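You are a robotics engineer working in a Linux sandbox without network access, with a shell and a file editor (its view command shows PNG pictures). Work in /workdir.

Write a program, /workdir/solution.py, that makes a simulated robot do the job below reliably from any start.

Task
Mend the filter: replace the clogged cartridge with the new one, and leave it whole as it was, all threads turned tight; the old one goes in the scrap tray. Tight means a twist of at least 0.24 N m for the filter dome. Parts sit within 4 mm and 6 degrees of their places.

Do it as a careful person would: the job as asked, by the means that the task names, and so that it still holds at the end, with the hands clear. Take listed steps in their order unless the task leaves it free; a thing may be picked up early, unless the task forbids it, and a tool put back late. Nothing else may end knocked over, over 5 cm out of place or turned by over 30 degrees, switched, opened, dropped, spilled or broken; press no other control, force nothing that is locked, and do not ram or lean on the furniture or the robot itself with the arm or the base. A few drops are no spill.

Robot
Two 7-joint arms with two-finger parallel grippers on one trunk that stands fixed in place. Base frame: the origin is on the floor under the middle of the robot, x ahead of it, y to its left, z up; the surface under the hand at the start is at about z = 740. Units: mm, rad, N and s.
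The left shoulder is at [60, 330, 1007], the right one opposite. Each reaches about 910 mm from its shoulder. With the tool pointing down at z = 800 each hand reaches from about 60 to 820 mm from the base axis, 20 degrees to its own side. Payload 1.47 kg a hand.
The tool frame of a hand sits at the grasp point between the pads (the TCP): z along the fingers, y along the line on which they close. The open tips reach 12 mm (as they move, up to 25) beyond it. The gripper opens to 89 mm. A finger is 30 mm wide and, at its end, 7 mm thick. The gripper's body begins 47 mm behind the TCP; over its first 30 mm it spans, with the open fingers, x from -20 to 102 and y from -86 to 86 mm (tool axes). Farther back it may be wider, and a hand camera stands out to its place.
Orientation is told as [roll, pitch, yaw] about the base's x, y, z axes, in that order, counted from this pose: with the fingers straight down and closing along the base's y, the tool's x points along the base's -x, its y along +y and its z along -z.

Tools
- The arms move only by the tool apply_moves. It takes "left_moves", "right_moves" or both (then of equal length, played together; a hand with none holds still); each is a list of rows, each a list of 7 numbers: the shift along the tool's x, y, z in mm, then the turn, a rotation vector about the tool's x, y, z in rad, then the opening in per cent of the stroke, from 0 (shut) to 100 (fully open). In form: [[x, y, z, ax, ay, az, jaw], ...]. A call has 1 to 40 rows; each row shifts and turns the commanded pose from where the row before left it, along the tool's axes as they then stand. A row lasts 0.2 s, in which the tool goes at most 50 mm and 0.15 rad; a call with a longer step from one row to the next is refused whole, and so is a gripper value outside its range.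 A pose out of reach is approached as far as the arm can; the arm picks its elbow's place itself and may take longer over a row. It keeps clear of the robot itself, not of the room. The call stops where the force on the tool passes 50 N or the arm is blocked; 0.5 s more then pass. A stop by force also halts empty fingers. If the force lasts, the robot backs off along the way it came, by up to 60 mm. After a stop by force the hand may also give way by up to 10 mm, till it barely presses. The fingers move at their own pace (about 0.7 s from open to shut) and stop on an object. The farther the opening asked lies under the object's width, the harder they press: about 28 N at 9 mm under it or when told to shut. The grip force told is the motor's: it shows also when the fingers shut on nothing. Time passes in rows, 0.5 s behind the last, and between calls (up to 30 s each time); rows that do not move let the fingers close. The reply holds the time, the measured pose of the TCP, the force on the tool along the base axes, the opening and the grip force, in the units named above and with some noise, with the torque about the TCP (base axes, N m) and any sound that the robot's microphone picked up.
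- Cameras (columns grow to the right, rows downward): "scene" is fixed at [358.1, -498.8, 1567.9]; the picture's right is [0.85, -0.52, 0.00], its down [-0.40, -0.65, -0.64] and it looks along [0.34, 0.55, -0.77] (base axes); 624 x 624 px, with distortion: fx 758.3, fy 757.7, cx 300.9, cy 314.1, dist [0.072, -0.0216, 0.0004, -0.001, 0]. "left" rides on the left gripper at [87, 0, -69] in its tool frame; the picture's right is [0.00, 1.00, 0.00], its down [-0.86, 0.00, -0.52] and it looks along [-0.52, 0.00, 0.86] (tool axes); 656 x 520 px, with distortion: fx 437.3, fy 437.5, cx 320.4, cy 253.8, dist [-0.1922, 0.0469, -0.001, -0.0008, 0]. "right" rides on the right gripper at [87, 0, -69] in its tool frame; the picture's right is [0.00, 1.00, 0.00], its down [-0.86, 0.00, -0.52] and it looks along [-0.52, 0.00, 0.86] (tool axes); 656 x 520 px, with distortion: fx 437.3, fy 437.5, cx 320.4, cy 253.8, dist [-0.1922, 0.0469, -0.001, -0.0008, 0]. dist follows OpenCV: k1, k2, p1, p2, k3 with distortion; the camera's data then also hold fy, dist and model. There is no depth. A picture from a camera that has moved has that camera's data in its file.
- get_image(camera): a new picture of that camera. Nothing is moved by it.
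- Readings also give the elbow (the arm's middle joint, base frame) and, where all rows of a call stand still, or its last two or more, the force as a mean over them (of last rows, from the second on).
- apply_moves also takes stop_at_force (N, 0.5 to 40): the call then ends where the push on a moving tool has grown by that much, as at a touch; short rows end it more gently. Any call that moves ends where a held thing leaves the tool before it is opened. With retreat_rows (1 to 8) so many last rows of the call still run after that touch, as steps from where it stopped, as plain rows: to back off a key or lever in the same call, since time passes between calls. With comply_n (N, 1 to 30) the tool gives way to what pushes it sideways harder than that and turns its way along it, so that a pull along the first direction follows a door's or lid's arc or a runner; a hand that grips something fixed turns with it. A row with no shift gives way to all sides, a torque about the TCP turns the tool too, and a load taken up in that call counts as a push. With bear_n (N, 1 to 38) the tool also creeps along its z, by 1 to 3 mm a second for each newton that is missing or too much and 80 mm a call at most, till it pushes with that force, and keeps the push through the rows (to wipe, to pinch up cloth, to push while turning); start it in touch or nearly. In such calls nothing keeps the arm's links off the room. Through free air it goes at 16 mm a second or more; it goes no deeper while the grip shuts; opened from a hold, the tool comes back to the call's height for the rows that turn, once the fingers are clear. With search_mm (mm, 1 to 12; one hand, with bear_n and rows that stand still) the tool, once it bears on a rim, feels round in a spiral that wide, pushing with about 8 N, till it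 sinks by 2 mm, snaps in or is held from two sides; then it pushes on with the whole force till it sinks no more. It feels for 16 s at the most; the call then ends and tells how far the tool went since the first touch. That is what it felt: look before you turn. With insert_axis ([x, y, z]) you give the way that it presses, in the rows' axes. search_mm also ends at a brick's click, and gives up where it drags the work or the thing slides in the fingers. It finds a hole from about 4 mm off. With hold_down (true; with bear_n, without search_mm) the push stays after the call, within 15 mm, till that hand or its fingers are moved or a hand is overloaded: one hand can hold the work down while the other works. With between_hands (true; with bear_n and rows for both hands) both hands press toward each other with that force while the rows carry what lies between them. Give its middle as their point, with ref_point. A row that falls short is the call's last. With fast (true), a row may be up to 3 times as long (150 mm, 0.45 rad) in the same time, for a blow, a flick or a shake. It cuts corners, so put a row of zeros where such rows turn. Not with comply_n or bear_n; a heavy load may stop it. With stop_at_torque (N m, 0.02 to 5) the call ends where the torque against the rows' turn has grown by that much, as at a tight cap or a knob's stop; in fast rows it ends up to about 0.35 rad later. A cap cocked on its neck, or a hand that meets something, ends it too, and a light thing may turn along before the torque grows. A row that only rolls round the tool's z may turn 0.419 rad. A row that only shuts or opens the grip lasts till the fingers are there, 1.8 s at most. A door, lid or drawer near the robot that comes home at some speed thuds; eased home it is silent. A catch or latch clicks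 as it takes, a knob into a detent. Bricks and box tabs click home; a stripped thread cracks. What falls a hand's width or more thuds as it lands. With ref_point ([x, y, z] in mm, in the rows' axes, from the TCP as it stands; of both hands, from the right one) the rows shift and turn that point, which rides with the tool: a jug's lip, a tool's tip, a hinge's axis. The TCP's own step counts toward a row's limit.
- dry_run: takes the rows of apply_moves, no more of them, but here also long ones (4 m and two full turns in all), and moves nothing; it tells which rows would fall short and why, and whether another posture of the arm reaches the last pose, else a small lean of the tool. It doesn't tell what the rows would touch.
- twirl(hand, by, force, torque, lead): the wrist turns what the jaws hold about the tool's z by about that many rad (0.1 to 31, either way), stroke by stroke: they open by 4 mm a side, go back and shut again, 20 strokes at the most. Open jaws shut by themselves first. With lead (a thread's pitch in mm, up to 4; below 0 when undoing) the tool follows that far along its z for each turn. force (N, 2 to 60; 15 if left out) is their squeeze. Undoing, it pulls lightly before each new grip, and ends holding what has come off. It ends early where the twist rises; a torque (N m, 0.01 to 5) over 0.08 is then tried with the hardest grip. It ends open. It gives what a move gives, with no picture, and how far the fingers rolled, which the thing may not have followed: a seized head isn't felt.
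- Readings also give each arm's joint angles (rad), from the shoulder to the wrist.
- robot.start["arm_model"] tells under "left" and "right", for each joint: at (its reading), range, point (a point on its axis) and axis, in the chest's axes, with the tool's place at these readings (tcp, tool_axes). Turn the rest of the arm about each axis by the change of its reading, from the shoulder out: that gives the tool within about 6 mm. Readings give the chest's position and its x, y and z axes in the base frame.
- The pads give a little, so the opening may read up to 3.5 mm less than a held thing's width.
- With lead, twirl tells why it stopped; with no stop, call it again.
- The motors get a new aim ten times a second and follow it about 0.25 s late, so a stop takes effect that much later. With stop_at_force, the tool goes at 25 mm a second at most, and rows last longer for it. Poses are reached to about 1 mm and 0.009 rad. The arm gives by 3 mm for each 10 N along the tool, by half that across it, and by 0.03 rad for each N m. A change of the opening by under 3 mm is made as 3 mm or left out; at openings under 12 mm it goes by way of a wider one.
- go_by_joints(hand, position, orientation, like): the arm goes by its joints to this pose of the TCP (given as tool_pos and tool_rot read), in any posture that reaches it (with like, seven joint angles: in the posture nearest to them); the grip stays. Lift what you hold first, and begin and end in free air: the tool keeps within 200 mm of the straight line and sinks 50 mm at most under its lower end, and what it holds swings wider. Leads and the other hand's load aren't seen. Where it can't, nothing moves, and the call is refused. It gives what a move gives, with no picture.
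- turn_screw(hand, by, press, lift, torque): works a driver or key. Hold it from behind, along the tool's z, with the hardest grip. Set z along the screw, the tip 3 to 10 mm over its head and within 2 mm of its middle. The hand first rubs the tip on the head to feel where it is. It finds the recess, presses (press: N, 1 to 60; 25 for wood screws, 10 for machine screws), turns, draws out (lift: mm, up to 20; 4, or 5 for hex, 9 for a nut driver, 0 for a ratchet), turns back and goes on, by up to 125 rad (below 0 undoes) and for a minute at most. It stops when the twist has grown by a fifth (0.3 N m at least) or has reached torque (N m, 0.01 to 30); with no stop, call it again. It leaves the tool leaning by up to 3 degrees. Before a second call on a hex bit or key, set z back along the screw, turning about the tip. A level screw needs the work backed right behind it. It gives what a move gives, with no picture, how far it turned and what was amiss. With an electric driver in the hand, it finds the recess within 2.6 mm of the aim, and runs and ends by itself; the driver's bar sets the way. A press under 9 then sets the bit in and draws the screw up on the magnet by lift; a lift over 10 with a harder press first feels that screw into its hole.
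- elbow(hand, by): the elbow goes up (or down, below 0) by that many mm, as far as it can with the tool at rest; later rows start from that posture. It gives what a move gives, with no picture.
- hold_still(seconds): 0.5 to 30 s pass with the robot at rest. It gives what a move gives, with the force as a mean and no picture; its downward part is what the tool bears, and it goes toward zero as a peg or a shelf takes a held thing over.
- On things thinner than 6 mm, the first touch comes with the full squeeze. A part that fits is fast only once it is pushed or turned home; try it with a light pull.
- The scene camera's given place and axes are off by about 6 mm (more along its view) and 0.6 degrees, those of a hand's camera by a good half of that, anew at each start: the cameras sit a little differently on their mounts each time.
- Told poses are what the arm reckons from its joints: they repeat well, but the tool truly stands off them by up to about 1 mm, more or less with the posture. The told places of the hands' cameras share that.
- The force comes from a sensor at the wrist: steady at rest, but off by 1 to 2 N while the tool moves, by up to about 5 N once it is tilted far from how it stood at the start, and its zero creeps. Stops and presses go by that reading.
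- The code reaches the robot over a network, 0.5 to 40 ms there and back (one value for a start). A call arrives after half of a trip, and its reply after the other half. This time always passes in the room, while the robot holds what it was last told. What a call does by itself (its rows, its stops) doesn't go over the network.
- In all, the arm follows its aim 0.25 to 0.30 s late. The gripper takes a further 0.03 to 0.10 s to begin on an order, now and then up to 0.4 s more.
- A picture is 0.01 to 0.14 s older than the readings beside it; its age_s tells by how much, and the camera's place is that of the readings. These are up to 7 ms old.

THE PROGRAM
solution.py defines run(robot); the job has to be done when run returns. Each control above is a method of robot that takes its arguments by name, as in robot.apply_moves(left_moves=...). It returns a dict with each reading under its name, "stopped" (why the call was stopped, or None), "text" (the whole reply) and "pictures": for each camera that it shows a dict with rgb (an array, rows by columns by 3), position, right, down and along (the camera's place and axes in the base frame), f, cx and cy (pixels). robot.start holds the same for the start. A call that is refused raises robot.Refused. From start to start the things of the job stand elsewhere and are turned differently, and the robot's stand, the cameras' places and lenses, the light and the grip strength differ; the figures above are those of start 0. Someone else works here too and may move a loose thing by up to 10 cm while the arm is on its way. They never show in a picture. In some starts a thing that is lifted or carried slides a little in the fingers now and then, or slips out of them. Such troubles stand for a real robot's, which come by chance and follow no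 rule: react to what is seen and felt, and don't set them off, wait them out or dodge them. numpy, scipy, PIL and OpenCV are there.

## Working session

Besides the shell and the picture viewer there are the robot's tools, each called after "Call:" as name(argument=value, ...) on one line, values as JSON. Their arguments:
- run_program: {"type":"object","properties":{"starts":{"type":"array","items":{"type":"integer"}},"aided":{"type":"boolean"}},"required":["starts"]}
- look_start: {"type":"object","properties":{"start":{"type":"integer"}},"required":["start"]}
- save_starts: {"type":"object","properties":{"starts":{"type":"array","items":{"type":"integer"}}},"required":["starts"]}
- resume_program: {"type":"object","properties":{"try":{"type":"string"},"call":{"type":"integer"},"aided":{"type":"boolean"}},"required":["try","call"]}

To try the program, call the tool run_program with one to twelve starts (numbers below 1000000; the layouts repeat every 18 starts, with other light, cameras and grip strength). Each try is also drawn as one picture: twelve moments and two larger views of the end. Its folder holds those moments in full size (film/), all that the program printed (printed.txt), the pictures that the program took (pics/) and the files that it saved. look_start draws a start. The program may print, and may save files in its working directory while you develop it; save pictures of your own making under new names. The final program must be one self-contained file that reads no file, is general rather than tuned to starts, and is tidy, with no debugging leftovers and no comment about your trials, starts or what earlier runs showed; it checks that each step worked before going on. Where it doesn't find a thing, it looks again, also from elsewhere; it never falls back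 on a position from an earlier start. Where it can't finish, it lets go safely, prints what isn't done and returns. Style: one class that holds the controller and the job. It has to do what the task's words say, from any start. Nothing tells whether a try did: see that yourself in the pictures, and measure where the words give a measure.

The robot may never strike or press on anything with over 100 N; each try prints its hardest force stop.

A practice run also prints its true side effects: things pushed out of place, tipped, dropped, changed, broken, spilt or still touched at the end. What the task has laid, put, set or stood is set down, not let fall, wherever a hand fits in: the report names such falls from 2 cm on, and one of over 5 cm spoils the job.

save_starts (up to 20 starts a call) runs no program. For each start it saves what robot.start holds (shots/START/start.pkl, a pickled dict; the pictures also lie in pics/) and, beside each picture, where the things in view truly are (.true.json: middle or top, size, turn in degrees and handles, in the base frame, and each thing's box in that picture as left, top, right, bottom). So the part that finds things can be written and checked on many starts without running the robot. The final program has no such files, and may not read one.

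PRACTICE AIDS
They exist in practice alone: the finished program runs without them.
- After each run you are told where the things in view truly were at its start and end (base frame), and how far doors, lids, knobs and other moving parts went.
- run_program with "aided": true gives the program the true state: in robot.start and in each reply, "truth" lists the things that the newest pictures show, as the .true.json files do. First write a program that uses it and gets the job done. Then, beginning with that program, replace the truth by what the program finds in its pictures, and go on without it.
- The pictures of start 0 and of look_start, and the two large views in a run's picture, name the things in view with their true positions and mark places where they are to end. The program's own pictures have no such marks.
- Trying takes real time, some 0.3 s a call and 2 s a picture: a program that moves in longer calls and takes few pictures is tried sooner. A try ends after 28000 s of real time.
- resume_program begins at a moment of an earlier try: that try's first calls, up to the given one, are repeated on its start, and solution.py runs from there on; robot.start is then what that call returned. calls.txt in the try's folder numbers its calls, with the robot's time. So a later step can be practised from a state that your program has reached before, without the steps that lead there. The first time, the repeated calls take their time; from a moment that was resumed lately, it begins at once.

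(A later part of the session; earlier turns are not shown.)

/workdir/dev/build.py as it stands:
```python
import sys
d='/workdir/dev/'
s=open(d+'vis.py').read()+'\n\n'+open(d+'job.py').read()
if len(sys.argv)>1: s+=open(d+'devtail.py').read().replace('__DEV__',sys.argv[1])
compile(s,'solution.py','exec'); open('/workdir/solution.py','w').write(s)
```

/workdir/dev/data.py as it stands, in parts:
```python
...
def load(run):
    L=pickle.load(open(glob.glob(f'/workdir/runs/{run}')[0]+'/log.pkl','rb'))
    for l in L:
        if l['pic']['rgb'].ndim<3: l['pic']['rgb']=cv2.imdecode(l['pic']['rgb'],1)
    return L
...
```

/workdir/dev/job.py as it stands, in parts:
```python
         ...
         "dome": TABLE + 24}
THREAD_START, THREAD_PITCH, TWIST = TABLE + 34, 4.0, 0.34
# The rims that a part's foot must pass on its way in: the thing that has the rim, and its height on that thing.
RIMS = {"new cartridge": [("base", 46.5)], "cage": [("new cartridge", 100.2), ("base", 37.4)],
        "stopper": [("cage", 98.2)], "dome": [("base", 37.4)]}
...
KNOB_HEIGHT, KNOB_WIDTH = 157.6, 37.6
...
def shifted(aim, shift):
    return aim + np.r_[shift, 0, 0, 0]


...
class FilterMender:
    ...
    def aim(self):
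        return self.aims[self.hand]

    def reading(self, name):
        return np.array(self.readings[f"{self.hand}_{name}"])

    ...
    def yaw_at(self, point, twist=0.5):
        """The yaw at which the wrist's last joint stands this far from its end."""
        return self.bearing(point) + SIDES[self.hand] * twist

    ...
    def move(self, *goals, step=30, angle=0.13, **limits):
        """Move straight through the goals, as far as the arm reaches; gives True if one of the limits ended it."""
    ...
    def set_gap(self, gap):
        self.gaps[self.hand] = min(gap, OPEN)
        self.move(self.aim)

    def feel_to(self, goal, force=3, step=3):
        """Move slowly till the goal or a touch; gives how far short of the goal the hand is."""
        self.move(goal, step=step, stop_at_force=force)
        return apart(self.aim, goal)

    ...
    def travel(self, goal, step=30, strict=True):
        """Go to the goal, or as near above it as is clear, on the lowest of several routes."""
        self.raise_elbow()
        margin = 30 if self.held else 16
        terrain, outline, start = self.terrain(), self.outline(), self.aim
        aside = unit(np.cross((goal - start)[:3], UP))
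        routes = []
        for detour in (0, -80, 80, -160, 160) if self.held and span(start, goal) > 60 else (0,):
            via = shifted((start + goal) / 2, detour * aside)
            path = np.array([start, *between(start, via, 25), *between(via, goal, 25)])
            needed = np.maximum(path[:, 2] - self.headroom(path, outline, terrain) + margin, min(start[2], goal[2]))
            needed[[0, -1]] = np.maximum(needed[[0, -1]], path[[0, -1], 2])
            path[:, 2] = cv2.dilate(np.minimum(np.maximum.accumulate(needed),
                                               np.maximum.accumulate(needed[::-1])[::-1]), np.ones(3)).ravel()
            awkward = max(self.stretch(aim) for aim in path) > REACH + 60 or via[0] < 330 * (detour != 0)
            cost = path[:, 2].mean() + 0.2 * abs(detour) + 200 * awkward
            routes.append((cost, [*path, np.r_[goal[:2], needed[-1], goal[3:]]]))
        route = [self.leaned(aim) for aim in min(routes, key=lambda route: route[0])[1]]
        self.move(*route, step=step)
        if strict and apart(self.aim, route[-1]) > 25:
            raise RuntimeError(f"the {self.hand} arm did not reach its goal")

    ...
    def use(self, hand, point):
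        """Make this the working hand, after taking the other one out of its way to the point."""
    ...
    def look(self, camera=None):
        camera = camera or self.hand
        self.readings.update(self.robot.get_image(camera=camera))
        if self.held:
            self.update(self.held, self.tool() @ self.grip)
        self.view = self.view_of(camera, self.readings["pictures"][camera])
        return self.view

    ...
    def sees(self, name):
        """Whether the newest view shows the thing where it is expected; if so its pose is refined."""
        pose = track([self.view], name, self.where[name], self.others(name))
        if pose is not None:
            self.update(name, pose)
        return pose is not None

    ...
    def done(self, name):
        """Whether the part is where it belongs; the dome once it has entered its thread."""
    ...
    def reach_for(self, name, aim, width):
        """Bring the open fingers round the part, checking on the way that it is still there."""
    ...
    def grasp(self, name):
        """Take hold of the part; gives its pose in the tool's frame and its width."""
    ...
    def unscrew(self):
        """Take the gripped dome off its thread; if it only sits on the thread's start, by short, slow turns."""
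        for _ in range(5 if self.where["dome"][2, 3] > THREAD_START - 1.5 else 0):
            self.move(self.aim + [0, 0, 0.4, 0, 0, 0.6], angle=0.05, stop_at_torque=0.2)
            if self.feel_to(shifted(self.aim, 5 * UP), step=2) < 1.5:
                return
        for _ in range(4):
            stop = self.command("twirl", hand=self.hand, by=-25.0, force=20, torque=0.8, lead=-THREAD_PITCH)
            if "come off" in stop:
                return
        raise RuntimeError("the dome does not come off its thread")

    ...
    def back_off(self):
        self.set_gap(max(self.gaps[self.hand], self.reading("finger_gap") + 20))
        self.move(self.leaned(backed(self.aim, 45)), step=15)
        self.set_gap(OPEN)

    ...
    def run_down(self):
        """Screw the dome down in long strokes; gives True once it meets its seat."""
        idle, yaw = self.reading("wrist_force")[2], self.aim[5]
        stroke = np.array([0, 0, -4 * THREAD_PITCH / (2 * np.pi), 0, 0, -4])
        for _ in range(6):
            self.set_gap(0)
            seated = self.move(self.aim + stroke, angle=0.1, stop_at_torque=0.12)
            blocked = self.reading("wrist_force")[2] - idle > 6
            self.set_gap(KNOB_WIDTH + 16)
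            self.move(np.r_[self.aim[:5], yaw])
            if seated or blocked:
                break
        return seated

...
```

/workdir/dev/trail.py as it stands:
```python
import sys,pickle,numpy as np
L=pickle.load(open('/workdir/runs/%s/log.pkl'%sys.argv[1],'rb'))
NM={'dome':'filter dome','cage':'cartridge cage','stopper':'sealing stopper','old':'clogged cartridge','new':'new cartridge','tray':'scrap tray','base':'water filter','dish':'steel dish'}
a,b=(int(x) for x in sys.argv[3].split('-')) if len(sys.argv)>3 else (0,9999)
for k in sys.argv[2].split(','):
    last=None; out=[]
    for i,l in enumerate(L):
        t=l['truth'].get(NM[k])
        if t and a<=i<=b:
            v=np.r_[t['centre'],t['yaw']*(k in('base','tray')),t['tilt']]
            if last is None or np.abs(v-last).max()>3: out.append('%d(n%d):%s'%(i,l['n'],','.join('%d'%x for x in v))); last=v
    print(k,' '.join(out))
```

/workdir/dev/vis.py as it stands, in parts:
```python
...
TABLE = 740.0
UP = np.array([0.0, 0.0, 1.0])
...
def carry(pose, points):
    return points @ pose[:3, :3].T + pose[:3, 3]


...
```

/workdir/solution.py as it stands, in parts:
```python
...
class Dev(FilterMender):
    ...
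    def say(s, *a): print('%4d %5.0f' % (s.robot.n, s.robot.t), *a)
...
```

```bash
cd /workdir && sed -n '/^ 107 .*STEP scrap/,/^ 150 /p' runs/029_start66/printed.txt | cut -c1-190 | head -50; cd dev; python3 trail.py 029_start66 tray,old 20-60
```

```text
 107   279 STEP scrap old cartridge
 110   290   travel left [649.8, 82.1, 808.0, -0.39, -0.24, 5.26] goal z 808 elbow [249.0, 247.0, 1222.0] q7 1.8
 111   290   pic36 sees old cartridge True sh 0.53/0.75 ag 0.92 at [651.9, 78.4, 761.2] tilt 91.3 moved [-0.6, 1.2, 1.7] ERR [-1.2, 0.5, 0.1] tilt 91/90
 112   293   feel [659.7, 65.8, 769.3] short 0.5 F [-0.7, -0.2, 0.3] 
 113   293   pic37 sees old cartridge True sh 0.50/0.64 ag 0.71 at [652.3, 78.8, 760.7] tilt 90.2 moved [0.4, 0.4, -0.5] ERR [-0.7, 1.0, 0.5] tilt 90/90
 117   298   shut 41.6 [660.2, 66.9, 769.3, -0.39, -0.24, 5.26] F [-0.4, 0.1, 0.2]
 118   299   feel [659.8, 66.6, 781.6] short 0.6 F [-0.3, -0.3, 0.0] foot [704.2, -6.9, 772.7]
 119   301   travel left [659.5, 66.5, 798.6, -0.39, -0.24, 5.26] goal z 792 elbow [259.0, 239.0, 1209.0] q7 1.9
 120   301   pic38 sees old cartridge True sh 0.15/0.70 ag 0.62 at [702.9, -6.4, 777.0] tilt 89.7 moved [-1.0, 0.6, -12.5] ERR [-1.0, 1.5, 0.3] tilt 90/90
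 123   312   travel left [371.3, 128.7, 854.4, 0.11, 1.1, -0.1] goal z 825 elbow [308.0, 335.0, 1172.0] q7 -2.6
 124   312   pic39 sees old cartridge True sh 0.68/0.78 ag 0.60 at [350.0, 130.6, 769.3] tilt 0.1 moved [-0.3, 0.1, -0.1] ERR [-0.1, -0.5, 1.4] tilt 0/180
 126   317   feel [371.6, 127.8, 826.2] short 9.2 F [-0.5, 0.7, -0.5] foot [350.1, 129.8, 741.2]
 130   321   pic40 sees old cartridge True sh 0.91/0.92 ag 0.85 at [349.8, 129.6, 740.0] tilt 0.0 moved [-0.4, -0.1, 0.0] ERR [-0.2, -0.4, 0.1] tilt 0/180
 130   321 STEP scrap old cartridge
 131   327   travel left [470.4, 469.6, 1029.3, 0.0, 0.0, 1.13] goal z 1030 elbow [71.0, 318.0, 1304.0] q7 -2.4
 133   334   travel right [348.2, 128.4, 859.5, 0.0, 0.0, -0.09] goal z 863 elbow [166.0, -216.0, 1261.0] q7 -1.9
 134   334   pic41 sees old cartridge True sh 0.78/0.80 ag 0.87 at [349.7, 129.1, 740.0] tilt 0.0 moved [-0.1, -0.5, -0.0] ERR [-0.3, -0.9, 0.1] tilt 0/180
 135   337   feel [349.4, 129.1, 817.9] short 0.3 F [-0.1, 0.2, 0.4] 
 136   337   pic42 sees old cartridge True sh 0.84/0.84 ag 0.59 at [349.8, 129.0, 740.0] tilt 0.0 moved [0.1, -0.1, 0.0] ERR [-0.2, -1.0, 0.1] tilt 0/180
 137   338   shut 42.0 [349.3, 129.0, 818.2, 0.0, 0.0, -0.09] F [-0.2, 0.1, 0.1]
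 138   340   feel [349.8, 128.8, 829.7] short 0.7 F [0.0, 0.3, -1.1] foot [350.2, 128.1, 751.5]
 139   341   travel right [349.4, 129.2, 848.2, 0.0, 0.0, -0.09] goal z 840 elbow [171.0, -213.0, 1257.0] q7 -1.9
 140   341   pic43 sees old cartridge True sh 0.54/0.88 ag 0.56 at [349.6, 128.0, 770.1] tilt 0.1 moved [-0.2, -0.4, 0.1] ERR [-0.3, -1.0, 0.2] tilt 0/180
 142   349   travel right [624.7, -261.0, 891.1, -0.01, 0.0, -0.38] goal z 822 elbow [222.0, -309.0, 1256.0] q7 -2.6
 143   349   pic44 sees old cartridge False sh 0.10/0.13 ag 0.10 at [624.4, -263.0, 813.0] tilt 0.5 moved [0.0, 0.0, 0.0] ERR [25.6, -11.5, 33.1] tilt 0/173
    best_fit old cartridge 1 views 104 poses q 0.31 ([599.0, -252.0, 841.0], 8) 1.8s
 143   349   pic44 sees tray False sh 0.00/0.00 ag 0.15 at [622.7, -263.9, 740.0] tilt 0.1 moved [0.0, 0.0, 0.0] ERR [-34.3, 62.1, -0.5] tilt 0/0
Trouble: the tray is not where it was
 143   349 RECOVER
 146   357   travel right [361.9, 88.9, 880.2, 0.04, -0.13, 0.46] goal z 854 elbow [139.0, -253.0, 1283.0] q7 -2.5
 147   357   pic45 sees old cartridge True sh 0.79/0.80 ag 0.75 at [343.5, 77.4, 766.7] tilt 0.4 moved [-0.6, -0.3, 0.0] ERR [-0.5, -1.3, -0.2] tilt 0/180
 149   362   feel [363.3, 91.2, 853.8] short 8.2 F [-0.3, 0.2, 0.2] foot [344.7, 79.8, 740.3]
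 153   366   pic46 sees old cartridge True sh 0.83/0.83 ag 0.86 at [344.9, 79.6, 740.0] tilt 0.0 moved [0.1, -0.5, -0.0] 
 153   366 STEP check base
 154   372   travel right [471.2, -265.1, 1032.8, 0.0, 0.0, -0.65] goal z 1030 elbow [50.0, -330.0, 1304.0] q7 -2.3
 155   377   travel left [510.6, 73.9, 912.4, 0.0, 0.0, -0.02] goal z 913 elbow [182.0, 314.0, 1278.0] q7 -2.5
 156   377   pic47 sees base True sh 0.83/0.83 ag 0.95 at [510.6, 73.5, 739.7] tilt 0.0 moved [-0.2, 0.0, 0.0] 
 156   377 STEP check dome
 157   380   travel left [465.5, 234.3, 916.7, 0.0, 0.0, 0.27] goal z 916 elbow [72.0, 304.0, 1303.0] q7 -2.7
 158   380   pic48 sees dome True sh 0.70/0.72 ag 0.80 at [465.5, 234.3, 739.8] tilt 0.0 moved [-0.2, -0.1, -0.1] 
 158   380 STEP check cage
 159   383   travel right [470.5, -394.7, 1030.9, 0.0, 0.0, -0.96] goal z 1030 elbow [48.0, -337.0, 1304.0] q7 -2.3
 160   387   travel left [358.9, -54.8, 890.0, 0.0, 0.0, -0.41] goal z 891 elbow [159.0, 286.0, 1284.0] q7 -2.5
 161   387   pic49 sees cage True sh 0.62/0.63 ag 0.80 at [360.1, -55.5, 739.9] tilt 0.0 moved [0.4, -0.4, -0.0] 
 161   387 STEP check new cartridge
 162   394   travel left [617.4, 331.2, 894.4, 0.0, 0.0, 0.5] goal z 894 elbow [213.0, 371.0, 1259.0] q7 -2.5
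 163   394   pic50 sees new cartridge True sh 0.74/0.75 ag 0.99 at [615.8, 331.2, 744.1] tilt 0.0 moved [0.1, -0.3, 0.0] 
 163   394 STEP check old cartridge
 164   399   travel left [343.9, 80.6, 889.5, 0.0, 0.0, -0.22] goal z 890 elbow [14.0, 285.0, 1298.0] q7 -2.9
 165   399   pic51 sees old cartridge True sh 0.80/0.82 ag 0.87 at [344.6, 80.9, 740.0] tilt 0.0 moved [-0.4, 1.3, 0.0] 
tray 20(n57):623,-263,760,-79,0 44(n143):657,-326,760,-67,0
old 20(n57):512,74,814,0,0 24(n74):512,72,867,0,0 25(n84):679,35,760,0,90 38(n120):678,35,777,0,90 39(n124):350,131,818,0,180 40(n130):350,130,790,0,180 43(n140):350,129,820,0,180 44(n143):599,-251,830,0,173 45(n147):344,79,817,0,180
```

```bash
cd /workdir && cat dev/slides.py; cd dev; for r in 020 021 022 023 029; do python3 slides.py $r 2>&1 | cut -c1-200; done | head -50; cd ..; cat runs/024_start60/printed.txt | cut -c1-170 | tail -14;  cat runs/025_start60/printed.txt | cut -c1-170 | tail -24
```

```text
import sys,glob,pickle,numpy as np
from vis import *
NM = {'dome': 'filter dome', 'cage': 'cartridge cage', 'stopper': 'sealing stopper', 'old cartridge': 'clogged cartridge', 'new cartridge': 'new cartridge'}
for d in sorted(sum((glob.glob(f'/workdir/runs/{r}_start*') for r in sys.argv[1:]),[])):
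    L=pickle.load(open(d+'/log.pkl','rb')); out=[]; prev=None
    for i,l in enumerate(L):
        h=l['held']
        if not h or NM[h] not in l['truth']: prev=None; continue
        t=l['truth'][NM[h]]; c=carry(np.linalg.inv(l['tool']),np.array(t['centre'],float))
        if prev is not None and prev[0]==h and np.linalg.norm(c-prev[1])>2.5: out.append((i,h,(c-prev[1]).round(1).tolist(),t['tilt']))
        prev=(h,c)
    print(d[-12:],out)
/020_start11 []
/020_start13 [(54, 'cage', [20.4, 1.9, 22.4], 24), (55, 'cage', [19.5, 1.0, -13.2], 53)]
s/020_start2 [(15, 'dome', [0.5, 0.0, 5.8], 1)]
s/020_start3 []
s/020_start4 []
s/020_start5 []
/021_start13 []
s/021_start4 []
s/021_start5 []
s/021_start6 []
s/021_start7 []
s/021_start8 []
/022_start46 []
/022_start48 []
/022_start50 [(15, 'dome', [-1.3, 1.8, 3.7], 1)]
/022_start51 []
/022_start52 []
/022_start53 [(35, 'cage', [-0.6, -0.4, 4.1], 1)]
/023_start54 [(161, 'stopper', [-0.3, -0.5, -16.7], 3), (417, 'cage', [5.2, 0.2, 30.8], 1)]
/023_start55 [(166, 'stopper', [1.0, 0.3, -9.6], 5), (234, 'cage', [-9.9, 0.3, -0.5], 10), (235, 'cage', [17.1, -0.2, -21.8], 41), (392, 'cage', [1.9, 0.3, -4.0], 42), (393, 'cage', [-0.1, -1.2, -3.3]
/023_start56 [(149, 'stopper', [1.4, -0.1, -15.7], 8), (217, 'cage', [-2.5, -0.4, -0.2], 10)]
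/023_start57 [(41, 'new cartridge', [-8.1, -0.5, 30.8], 3), (74, 'new cartridge', [-12.1, 1.1, 28.8], 15), (259, 'cage', [0.1, -0.2, 5.8], 180)]
/023_start58 [(174, 'stopper', [-1.5, -0.5, -16.7], 1)]
/023_start59 []
/023_start60 [(85, 'new cartridge', [-7.5, 0.5, 5.1], 45), (86, 'new cartridge', [-5.8, -0.3, 1.5], 15), (124, 'dome', [2.2, -0.2, 3.2], 4)]
/023_start61 []
/029_start62 [(15, 'dome', [0.1, -0.3, 3.9], 1), (25, 'old cartridge', [0.5, 0.8, 6.1], 0), (211, 'dome', [-1.2, 0.3, 3.5], 1)]
/029_start63 []
/029_start64 [(28, 'cage', [-0.1, -0.4, 4.4], 1), (60, 'cage', [0.3, 0.6, 4.8], 0)]
/029_start65 []
/029_start66 [(15, 'dome', [0.9, -0.3, 4.6], 0), (44, 'old cartridge', [28.4, 0.9, 32.8], 173), (114, 'dome', [1.1, 1.0, 3.6], 4)]
/029_start67 [(65, 'dome', [-0.1, 0.0, 4.0], 5)]
Traceback (most recent call last):
  File "solution.py", line 1382, in run
    j = Dev(Spy(robot)); t = time.time()
  File "solution.py", line 1320, in __init__
    rng = np.random.default_rng(int(robot.start['pictures']['scene']['rgb'].sum()) + DEV.get('seed', 0))
                                    ~~~~~~~~~~~~~~~~~~~~~~~^^^^^^^^^
KeyError: 'scene'
  69   206   pic2 sees dome True sh 0.73/0.82 ag 0.72 at [575.9, 74.2, 774.3] tilt 0.0 moved [0.6, -0.1, 0.1] ERR [0.9, 1.2, -0.4] tilt 0/0
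  70   207 back [576.1, 74.1, 931.9, 0.0, 0.0, 0.16] F [0.5, -0.3, 2.2] T [-0.01, 0.12, 0.02]
  71   209 ccw False [575.9, 74.1, 931.9, 0.0, 0.0, 0.46] F [0.1, -0.4, 2.7] T [0.0, 0.11, 0.0]
  72   211 ccw False [575.8, 74.7, 931.9, 0.0, 0.0, 0.76] F [0.0, -0.3, 2.6] T [0.06, 0.14, 0.0]
  73   213 ccw False [575.8, 74.1, 931.9, 0.0, 0.0, 1.06] F [0.0, 0.0, 2.1] T [0.0, 0.05, 0.01]
  74   215     cmd apply_moves at [576.0, 73.9, 931.8, 0.01, 0.0, 1.08] miss [0.2, -0.2, -0.291, 0.007, 0.002, -0.287] F [-1.0, 1.1, 2.7] T [0.16, 0.23, 0.0] gap 37.6 elb
  74   215 ccw False [576.0, 73.9, 931.8, 0.01, 0.0, 1.08] F [-1.0, 1.1, 2.7] T [0.16, 0.23, 0.0]
  75   217     cmd apply_moves at [576.0, 73.8, 931.8, 0.01, 0.0, 1.08] miss [0.0, -0.1, -0.191, 0.0, 0.0, -0.3] F [-1.2, 1.1, 2.7] T [0.14, 0.2, 0.0] gap 37.6 elbow [343
  75   217 ccw False [576.0, 73.8, 931.8, 0.01, 0.0, 1.08] F [-1.2, 1.1, 2.7] T [0.14, 0.2, 0.0]
  76   219     cmd apply_moves at [576.0, 73.8, 931.8, 0.01, 0.0, 1.08] miss [0.0, 0.0, -0.191, 0.0, 0.0, -0.3] F [-1.2, 1.2, 2.5] T [0.14, 0.21, 0.0] gap 37.6 elbow [343
  76   219 ccw False [576.0, 73.8, 931.8, 0.01, 0.0, 1.08] F [-1.2, 1.2, 2.5] T [0.14, 0.21, 0.0]
  77   220     cmd apply_moves at [576.0, 73.8, 931.8, 0.01, 0.0, 1.08] miss [0.0, 0.0, -0.191, 0.0, 0.0, -0.3] F [-1.2, 1.1, 2.7] T [0.14, 0.21, 0.0] gap 37.6 elbow [343
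  77   220 ccw False [576.0, 73.8, 931.8, 0.01, 0.0, 1.08] F [-1.2, 1.1, 2.7] T [0.14, 0.21, 0.0]
  78   222     cmd apply_moves at [576.0, 73.8, 931.8, 0.01, 0.0, 1.08] miss [0.0, 0.0, -0.191, 0.0, 0.0, -0.3] F [-1.2, 0.9, 2.7] T [0.16, 0.2, -0.01] gap 37.6 elbow [34
  78   222 ccw False [576.0, 73.8, 931.8, 0.01, 0.0, 1.08] F [-1.2, 0.9, 2.7] T [0.16, 0.2, -0.01]
  79   222   pic3 sees base True sh 0.77/0.77 ag 0.63 at [574.9, 73.7, 739.7] tilt 0.0 moved [1.4, -0.1, 0.0] ERR [0.3, -0.1, -0.3] tilt 0/0
  79   222   pic3 sees dome True sh 0.69/0.73 ag 0.72 at [576.4, 73.3, 774.3] tilt 0.0 moved [-0.8, -0.8, -0.0] ERR [1.4, 0.3, -0.4] tilt 0/0
      [80 apply_moves] right hand out of reach, approached as far as the arm can: row 3 (row 3: joint 7 at its end (1 is at the shoulder); short by 5.0 mm and 0.0 rad)
  80   224   feel [576.9, 71.4, 936.9] short 7.4 F [0.9, -0.1, -1.2] 
  80   224 lift [576.9, 71.4, 936.9, 0.01, 0.0, 1.08] F [0.9, -0.1, -1.2] T [0.01, 0.14, 0.02]
  81   224   pic4 sees base True sh 0.76/0.76 ag 0.63 at [575.0, 73.9, 739.7] tilt 0.0 moved [0.1, 0.2, -0.0] ERR [0.3, 0.1, -0.3] tilt 0/0
  81   224   pic4 sees dome True sh 0.36/0.82 ag 0.73 at [578.1, 71.4, 779.2] tilt 0.3 moved [1.6, -2.1, 5.0] ERR [0.9, 0.1, -0.5] tilt 0/0
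real 61 s cpu 2
                                                                                                                                                                          
```

```bash
cd /workdir && cat runs/025_start60/printed.txt | cut -c1-170 | head -16; ls runs/025_start60 runs/024_start60; grep -n "exp\|x1" runs/025_start60/calls.txt | head -3; sed -n '60,72p' runs/025_start60/calls.txt | cut -c1-250; awk '$1>=72 && $1<=78' runs/029_start63/printed.txt | cut -c1-200;  grep -A3 "twirl\]" runs/029_start63/printed.txt | cut -c1-200; grep "twirl\]" runs/023_start*/printed.txt | cut -c1-160
```

```text
DEV DROPS {} {}
  63   200   travel right [576.2, 71.8, 977.5, 0.0, -0.0, 0.16] goal z 977 elbow [228.0, -176.0, 1198.0] q7 -2.7
  64   200   pic0 sees base True sh 0.71/0.71 ag 0.74 at [574.6, 74.0, 739.7] tilt 0.0 moved [-1.3, 2.0, -0.0] ERR [-0.1, 1.3, -0.3] tilt 0/0
  64   200   pic0 sees dome True sh 0.75/0.80 ag 0.83 at [576.0, 74.4, 774.3] tilt 0.0 moved [1.4, 0.4, -0.0] ERR [1.0, 1.4, -0.4] tilt 0/0
  65   203   feel [576.1, 74.2, 931.8] short 0.2 F [0.5, -0.1, 0.3] 
  66   203   pic1 sees base True sh 0.67/0.67 ag 0.80 at [574.1, 73.7, 739.7] tilt 0.0 moved [-0.5, -0.3, -0.0] ERR [-0.7, 0.9, -0.3] tilt 0/0
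  66   203   pic1 sees dome True sh 0.73/0.77 ag 0.74 at [575.8, 74.2, 774.2] tilt 0.0 moved [0.3, 0.1, -0.0] ERR [0.8, 1.1, -0.5] tilt 0/0
  67   205   shut 37.6 [576.1, 73.9, 931.8, 0.0, 0.0, 0.16] F [0.4, -0.2, -0.1]
  67   205 shut [576.1, 73.9, 931.8, 0.0, 0.0, 0.16] F [0.4, -0.2, -0.1] T [0.02, 0.06, 0.01]
  68   206   feel [576.2, 73.9, 932.1] short 11.7 F [0.7, -0.2, 0.1] 
  68   206 lift [576.2, 73.9, 932.1, 0.0, 0.0, 0.16] F [0.7, -0.2, 0.1] T [0.01, 0.12, 0.01]
  69   206   pic2 sees base True sh 0.68/0.68 ag 0.82 at [573.6, 73.8, 739.7] tilt 0.0 moved [-0.5, 0.1, -0.0] ERR [-1.0, 0.1, -0.3] tilt 0/0
  69   206   pic2 sees dome True sh 0.73/0.82 ag 0.72 at [575.9, 74.2, 774.3] tilt 0.0 moved [0.6, -0.1, 0.1] ERR [0.9, 1.2, -0.4] tilt 0/0
  70   207 back [576.1, 74.1, 931.9, 0.0, 0.0, 0.16] F [0.5, -0.3, 2.2] T [-0.01, 0.12, 0.02]
  71   209 ccw False [575.9, 74.1, 931.9, 0.0, 0.0, 0.46] F [0.1, -0.4, 2.7] T [0.0, 0.11, 0.0]
  72   211 ccw False [575.8, 74.7, 931.9, 0.0, 0.0, 0.76] F [0.0, -0.3, 2.6] T [0.06, 0.14, 0.0]
runs/024_start60:
calls.txt
film
film.png
pics
printed.txt
solution.py

runs/025_start60:
calls.txt
film
film.png
log.pkl
pics
printed.txt
solution.py
states.pkl
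60 195.5 s apply_moves
61 195.5 s get_image
62 195.6 s dry_run
63 200.4 s apply_moves
64 200.4 s get_image
65 203.1 s apply_moves
66 203.1 s get_image
67 204.8 s apply_moves
68 205.8 s apply_moves
69 205.9 s get_image
70 207.3 s apply_moves
71 209.1 s apply_moves
72 210.9 s apply_moves
  72   206     cmd apply_moves at [735.4, 220.4, 931.7, -0.0, 0.0, 0.54] miss [-0.2, -0.3, -0.4, 0.001, -0.002, -0.555] F [-1.4, -0.3, -0.3] T [0.0, -0.04, 0.02] gap 37.1 elbow [320.0, 313.0, 1151.0]
  73   207   feel [735.4, 220.4, 931.7] short 5.0 F [-1.0, -0.1, -0.2] 
  74   218     cmd twirl at [736.9, 219.2, 939.2, -0.01, 0.0, 5.77] miss [1.5, -1.2, 7.5, -0.006, 0.003, 5.23] F [-0.3, 0.6, -1.3] T [-0.08, -0.03, -0.01] gap 37.4 elbow [315.0, 264.0, 1146.0]
  75   219   feel [736.9, 219.1, 952.5] short 1.3 F [-0.3, 0.1, -1.1] foot [736.5, 218.1, 795.0]
  76   223   travel left [719.3, 222.2, 1064.2, -0.03, -0.1, 5.77] goal z 962 elbow [290.0, 273.0, 1188.0] q7 2.7
  77   223   pic20 sees dome True sh 0.67/0.81 ag 0.77 at [733.9, 219.2, 907.1] tilt 6.1 moved [-1.2, 0.9, -0.4] ERR [0.1, -0.5, -0.0] tilt 6/6
      [36 twirl] fingers rolled: -17.977 | strokes: 6 | stopped: it has come off its thread and is still held
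  36   138     cmd twirl at [734.4, 220.7, 937.6, -0.01, 0.0, 5.74] miss [-0.7, 0.8, 15.9, -0.011, 0.004, 5.404] F [0.0, 0.1, -1.3] T [-0.01, 0.01, 0.0] gap 37.4 elbow [312.0, 259.0, 1149.0]
  37   140   feel [734.1, 221.4, 948.5] short 1.3 F [-0.2, 0.0, -1.2] foot [733.7, 219.4, 790.9]
  37   140 DEV DROP dome row 4 of 14
--
      [74 twirl] fingers rolled: -5.236 | strokes: 2 | stopped: it has come off its thread and is still held
  74   218     cmd twirl at [736.9, 219.2, 939.2, -0.01, 0.0, 5.77] miss [1.5, -1.2, 7.5, -0.006, 0.003, 5.23] F [-0.3, 0.6, -1.3] T [-0.08, -0.03, -0.01] gap 37.4 elbow [315.0, 264.0, 1146.0]
  75   219   feel [736.9, 219.1, 952.5] short 1.3 F [-0.3, 0.1, -1.1] foot [736.5, 218.1, 795.0]
  76   223   travel left [719.3, 222.2, 1064.2, -0.03, -0.1, 5.77] goal z 962 elbow [290.0, 273.0, 1188.0] q7 2.7
runs/023_start54/printed.txt:      [33 twirl] fingers rolled: -17.977 | strokes: 6 | stopped: it has come off its thread and is still held
runs/023_start55/printed.txt:      [36 twirl] fingers rolled: -17.977 | strokes: 6 | stopped: it has come off its thread and is still held
runs/023_start55/printed.txt:      [70 twirl] fingers rolled: -5.411 | strokes: 2 | stopped: it has come off its thread and is still held
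runs/023_start56/printed.txt:      [33 twirl] fingers rolled: -17.977 | strokes: 6 | stopped: it has come off its thread and is still held
runs/023_start57/printed.txt:      [32 twirl] fingers rolled: -17.977 | strokes: 6 | stopped: it has come off its thread and is still held
runs/023_start57/printed.txt:      [69 twirl] fingers rolled: -5.411 | strokes: 2 | stopped: it has come off its thread and is still held
runs/023_start58/printed.txt:      [33 twirl] fingers rolled: -17.977 | strokes: 6 | stopped: it has come off its thread and is still held
runs/023_start58/printed.txt:      [68 twirl] fingers rolled: -8.552 | strokes: 3 | stopped: it has come off its thread and is still held
runs/023_start59/printed.txt:      [33 twirl] fingers rolled: -17.977 | strokes: 6 | stopped: it has come off its thread and is still held
runs/023_start60/printed.txt:      [35 twirl] fingers rolled: -17.977 | strokes: 6 | stopped: it has come off its thread and is still held
runs/023_start60/printed.txt:      [69 twirl] fingers rolled: -5.411 | strokes: 2 | stopped: it has come off its thread and is still held
runs/023_start61/printed.txt:      [34 twirl] fingers rolled: -17.977 | strokes: 6 | stopped: it has come off its thread and is still held
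```

```bash
cd /workdir && cat > dev/x2.py <<'EOF'
j.step='x'
def rep(t): j.say(t, np.round(j.aim,2).tolist(),'F',j.reading('wrist_force').tolist(),'T',j.reading('ft_torque').tolist())
def turnby(a,lead=1,tq=0.2):
    y=j.aim[5]; r=j.move(j.aim+[0,0,lead*a*4/6.283,0,0,a],angle=0.05,stop_at_torque=tq); rep('turn %.1f got %.2f %s'%(a,j.aim[5]-y,r))
def lift(f=3):
    z=j.aim[2]; s=j.feel_to(shifted(j.aim,6*UP),force=f,step=2); return s<2
def yawb():
    j.look(); t=j.robot.truth; j.say('TRUTH base',t['water filter']['yaw'],'dome',t['filter dome']['centre'],t['filter dome']['yaw'])
def S1(): turnby(-0.3); turnby(1.2)
def S2(): lift(7); turnby(0.6)
def S3(): j.feel_to(shifted(j.aim,-3*UP),force=2.5,step=1); j.move(shifted(j.aim,-0.7*UP)); turnby(0.6,0)
def S4(): turnby(-1.5); turnby(2.6)
def S5(): turnby(0.6,1,0.4)
for S in (S1,S2,S3,S5,S4,S1,S2,S3):
    j.say('=====',S.__name__)
    knob=carry(j.where['dome'],KNOB_HEIGHT*UP); j.use('left',knob)
    j.reach_for('dome',np.r_[knob,0,0,j.yaw_at(knob,2.0)],KNOB_WIDTH); j.set_gap(0); yawb()
    S(); ok=lift(); yawb(); j.say('RESULT',S.__name__,ok)
    if ok:
        j.move(shifted(j.aim,25*UP)); j.set_gap(KNOB_WIDTH+14); j.robot.hold_still(seconds=2)
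    j.back_off(); j.look(); j.sees('base'); j.sees('dome')
EOF
python3 - <<'EOF'
import pickle
print(sorted(pickle.load(open('/workdir/runs/029_start65/states.pkl','rb')))[:14])
EOF
python3 dev/build.py "dict(resume=('029_start65',52),exp='x2.py')"
```

```text
[0, 25, 42, 45, 47, 49, 52, 83, 86, 98, 100, 102, 104, 107]
```

Call:
resume_program(try="029_start65", call=52, aided=true)

```text
start 65: the program ran to its end; ended at 368 s after 137 calls; force stops 0; side effects: none; picture: runs/030_start65/film.png
truly, at the start (base frame, mm): water filter middle [530.0, -31.0, 810.0], turned -148.0 degrees; new cartridge middle [600.0, 260.0, 794.0], turned 99.0 degrees; cartridge cage middle [564.0, 1.0, 816.0], turned -148.0 degrees; filter dome middle [564.0, 1.0, 841.0], turned -148.0 degrees; clogged cartridge middle [564.0, 1.0, 814.0], turned -148.0 degrees; scrap top [564.0, -277.0, 744.0], turned -118.0 degrees; scrap tray middle [564.0, -277.0, 760.0], turned -118.0 degrees; steel dish middle [600.0, 260.0, 745.0], turned -81.0 degrees
truly, at the end (base frame, mm): water filter middle [530.0, -30.0, 810.0], turned -141.0 degrees; new cartridge middle [600.0, 260.0, 794.0], turned 99.0 degrees; cartridge cage middle [560.0, 4.0, 816.0], turned -139.0 degrees; filter dome middle [561.0, 5.0, 851.0], turned 40.0 degrees; clogged cartridge middle [561.0, 5.0, 814.0], turned -141.0 degrees; scrap top [564.0, -277.0, 744.0], turned -118.0 degrees; scrap tray middle [564.0, -277.0, 760.0], turned -118.0 degrees; network plug middle [566.0, -488.0, 746.0], turned 90.0 degrees; filter leaflet middle [832.0, -164.0, 873.0], turned -95.0 degrees; network plug middle [566.0, -532.0, 746.0], turned 90.0 degrees; steel dish middle [600.0, 260.0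, 745.0], turned -81.0 degrees; power plug middle [568.0, -588.0, 745.0], turned 90.0 degrees; blue network lead middle [698.0, -510.0, 743.0]; power plug middle [568.0, -632.0, 745.0], turned 90.0 degrees
```

```bash
cd /workdir && grep -E "=====|TRUTH|RESULT| turn |feel.*short ([2-9]|1[0-9])|CRASH|Error" runs/030_start65/printed.txt | cut -c1-150
```

```text
  52     0 ===== S1
  59   187 TRUTH base -148.0 dome [564.0, 1.0, 851.0] 162.0
  60   189 turn -0.3 got -0.30 False [563.8, 1.0, 931.7, 0.0, 0.0, 1.12] F [0.5, -0.4, 0.3] T [0.01, 0.04, 0.03]
  61   194 turn 1.2 got 1.20 False [563.9, 1.5, 932.0, 0.0, 0.0, 2.32] F [0.2, -0.2, 0.2] T [0.04, 0.0, 0.01]
  63   196 TRUTH base -148.0 dome [564.0, 2.0, 856.0] -147.0
  63   196 RESULT S1 True
  70   205 ===== S2
  76   213 TRUTH base -148.0 dome [564.0, 1.0, 851.0] -146.0
  77   214   feel [563.7, 3.0, 932.8] short 6.4 F [1.3, 1.3, 0.0] 
  78   216 turn 0.6 got 0.09 True [562.1, 1.4, 932.6, 0.0, -0.0, 1.51] F [-1.1, -1.6, 0.3] T [0.13, -0.03, 0.04]
  79   217   feel [562.1, 1.5, 932.6] short 6.0 F [-0.6, -3.1, 0.3] 
  80   217 TRUTH base -144.0 dome [563.0, 2.0, 851.0] -142.0
  80   217 RESULT S2 False
  84   222 ===== S3
  91   229 TRUTH base -144.0 dome [562.0, 2.0, 851.0] -142.0
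  92   231   feel [562.3, 2.1, 931.8] short 2.9 F [0.6, -0.3, 0.8] 
  94   233 turn 0.6 got 0.05 True [561.9, 2.0, 931.8, -0.0, -0.0, 1.47] F [0.1, -0.4, 0.5] T [0.07, -0.02, 0.0]
  95   234   feel [561.9, 2.0, 931.8] short 6.0 F [0.0, -0.1, 0.6] 
  96   234 TRUTH base -144.0 dome [562.0, 3.0, 851.0] -141.0
  96   234 RESULT S3 False
 100   238 ===== S5
 108   248 TRUTH base -143.0 dome [562.0, 3.0, 851.0] -141.0
 109   249 turn 0.6 got 0.07 True [561.4, 2.3, 932.7, 0.0, 0.0, 1.49] F [-0.8, 0.3, 0.9] T [-0.02, -0.04, 0.03]
 110   250   feel [561.4, 2.3, 932.7] short 6.0 F [-0.3, -0.3, 0.4] 
 111   250 TRUTH base -143.0 dome [562.0, 3.0, 851.0] -140.0
 111   250 RESULT S5 False
 115   255 ===== S4
 124   266 TRUTH base -143.0 dome [562.0, 3.0, 851.0] -140.0
 125   272 turn -1.5 got -1.50 False [560.9, 3.4, 931.2, 0.0, 0.0, -0.08] F [0.7, 2.5, 0.6] T [0.1, -0.02, 0.07]
 127   284 turn 2.6 got 2.60 False [560.8, 3.1, 932.3, 0.0, 0.0, 2.52] F [0.1, -0.3, 3.4] T [0.15, -0.05, -0.02]
 129   285 TRUTH base -143.0 dome [560.0, 3.0, 856.0] -77.0
 129   285 RESULT S4 True
 136   294 ===== S1
 142   303 TRUTH base -142.0 dome [562.0, 4.0, 851.0] -80.0
 143   305 turn -0.3 got -0.30 False [561.1, 3.7, 931.9, 0.0, 0.0, 1.12] F [3.2, -2.2, 0.2] T [0.07, -0.12, 0.05]
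 144   310 turn 1.2 got 1.20 False [560.4, 3.4, 932.3, 0.0, 0.0, 2.32] F [0.6, 0.2, 0.5] T [0.12, 0.03, 0.01]
 146   312 TRUTH base -142.0 dome [561.0, 4.0, 856.0] -28.0
 146   312 RESULT S1 True
 153   321 ===== S2
 162   333 TRUTH base -142.0 dome [562.0, 4.0, 851.0] -28.0
 164   337 turn 0.6 got 0.60 False [560.2, 4.2, 937.7, 0.0, 0.0, 2.02] F [0.6, -0.8, -1.3] T [0.14, 0.1, 0.0]
 166   338 TRUTH base -142.0 dome [560.0, 3.0, 863.0] 6.0
 166   338 RESULT S2 True
 173   348 ===== S3
 180   356 TRUTH base -142.0 dome [556.0, -1.0, 852.0] 7.0
 181   358   feel [552.9, -5.5, 933.1] short 2.8 F [0.4, -0.8, 1.2] 
 183   362 turn 0.6 got 0.60 False [552.9, -4.8, 934.3, 0.0, 0.0, 2.0] F [0.1, -0.2, 3.5] T [0.02, -0.18, -0.01]
 184   363   feel [552.4, -5.3, 937.9] short 2.5 F [0.7, -0.1, -1.1] 
 185   363 TRUTH base -142.0 dome [553.0, -2.0, 857.0] 42.0
 185   363 RESULT S3 False
```

```bash
cd /workdir && cat > dev/ed.py <<'EOF'
def edit(p,*pairs):
    p='/workdir/dev/'+p; s=open(p).read()
    for a,b in pairs:
        assert s.count(a)==1,(s.count(a),a)
        s=s.replace(a,b)
    open(p,'w').write(s)
EOF
cd dev && python3 - <<'EOF'
from ed import edit
edit('job.py',('''        """Take the gripped dome off its thread; if it only sits on the thread's start, by short, slow turns."""
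        for _ in range(5 if self.where["dome"][2, 3] > THREAD_START - 1.5 else 0):
            self.move(self.aim + [0, 0, 0.4, 0, 0, 0.6], angle=0.05, stop_at_torque=0.2)
            if self.feel_to(shifted(self.aim, 5 * UP), step=2) < 1.5:
                return
''','''        """Take the gripped dome off its thread. If it only sits on the thread's start, it jams unless turned in first."""
        if self.where["dome"][2, 3] > THREAD_START - 3:
            self.move(self.aim - 0.45 * HELIX, angle=0.05, stop_at_torque=0.2)
'''),
('''THREAD_START, THREAD_PITCH, TWIST = TABLE + 34, 4.0, 0.34
''','''THREAD_START, THREAD_PITCH, TWIST = TABLE + 34, 4.0, 0.34
HELIX = np.array([0, 0, THREAD_PITCH / (2 * np.pi), 0, 0, 1])
'''),
('''        stroke = np.array([0, 0, -4 * THREAD_PITCH / (2 * np.pi), 0, 0, -4])
''',''),
('self.move(self.aim + stroke, angle=0.1','self.move(self.aim - 4 * HELIX, angle=0.1'),
('''        margin = 30 if self.held else 16
''','''        margin = 16 if not self.held else 30 if self.held in ("dome", "stopper") else 48
'''))
EOF
cd ..
cat > dev/x2.py <<'EOF'
j.step='x'
def yawb():
    j.look(); t=j.robot.truth; j.say('TRUTH base',t['water filter']['centre'],t['water filter']['yaw'],'dome',t['filter dome']['centre'],t['filter dome']['yaw'])
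for h in (10,40,70,20,90):
    j.say('=====',h, j.done('dome'))
    if not j.done('dome'): break
    j.use('left',j.where['dome'][:3,3]); j.grasp('dome'); yawb(); j.unscrew()
    ok=j.feel_to(shifted(j.aim,12*UP),force=7,step=4)<4; yawb(); j.say('RESULT',ok)
    if ok:
        j.move(shifted(j.aim,h*UP)); j.set_gap(KNOB_WIDTH+14); j.robot.hold_still(seconds=2)
    j.back_off(); j.look(); j.sees('base'); j.sees('dome')
EOF
python3 dev/build.py "dict(resume=('029_start65',52),exp='x2.py')"
```

```text
(no output)
```

Call:
resume_program(try="029_start65", call=52, aided=true)

```text
start 65: the program ran to its end; ended at 374 s after 103 calls; force stops 0; side effects: none; picture: runs/031_start65/film.png
truly, at the start (base frame, mm): water filter middle [530.0, -31.0, 810.0], turned -148.0 degrees; new cartridge middle [600.0, 260.0, 794.0], turned 99.0 degrees; cartridge cage middle [564.0, 1.0, 816.0], turned -148.0 degrees; filter dome middle [564.0, 1.0, 841.0], turned -148.0 degrees; clogged cartridge middle [564.0, 1.0, 814.0], turned -148.0 degrees; scrap top [564.0, -277.0, 744.0], turned -118.0 degrees; scrap tray middle [564.0, -277.0, 760.0], turned -118.0 degrees; steel dish middle [600.0, 260.0, 745.0], turned -81.0 degrees
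truly, at the end (base frame, mm): water filter middle [530.0, -30.0, 810.0], turned -148.0 degrees; new cartridge middle [600.0, 260.0, 794.0], turned 99.0 degrees; cartridge cage middle [563.0, 1.0, 816.0], turned -149.0 degrees; filter dome middle [564.0, 1.0, 851.0], turned 149.0 degrees; scrap top [564.0, -277.0, 744.0], turned -118.0 degrees; scrap tray middle [564.0, -277.0, 760.0], turned -118.0 degrees; network plug middle [566.0, -488.0, 746.0], turned 90.0 degrees; network plug middle [566.0, -532.0, 746.0], turned 90.0 degrees; power plug middle [568.0, -588.0, 745.0], turned 90.0 degrees; filter leaflet middle [832.0, -164.0, 873.0], turned -95.0 degrees; blue network lead middle [698.0, -510.0, 743.0]; power plug middle [568.0, -632.0, 745.0], turned 90.0 degrees; steel dish middle [600.0, 260.0, 745.0], turned -81.0 degrees
```

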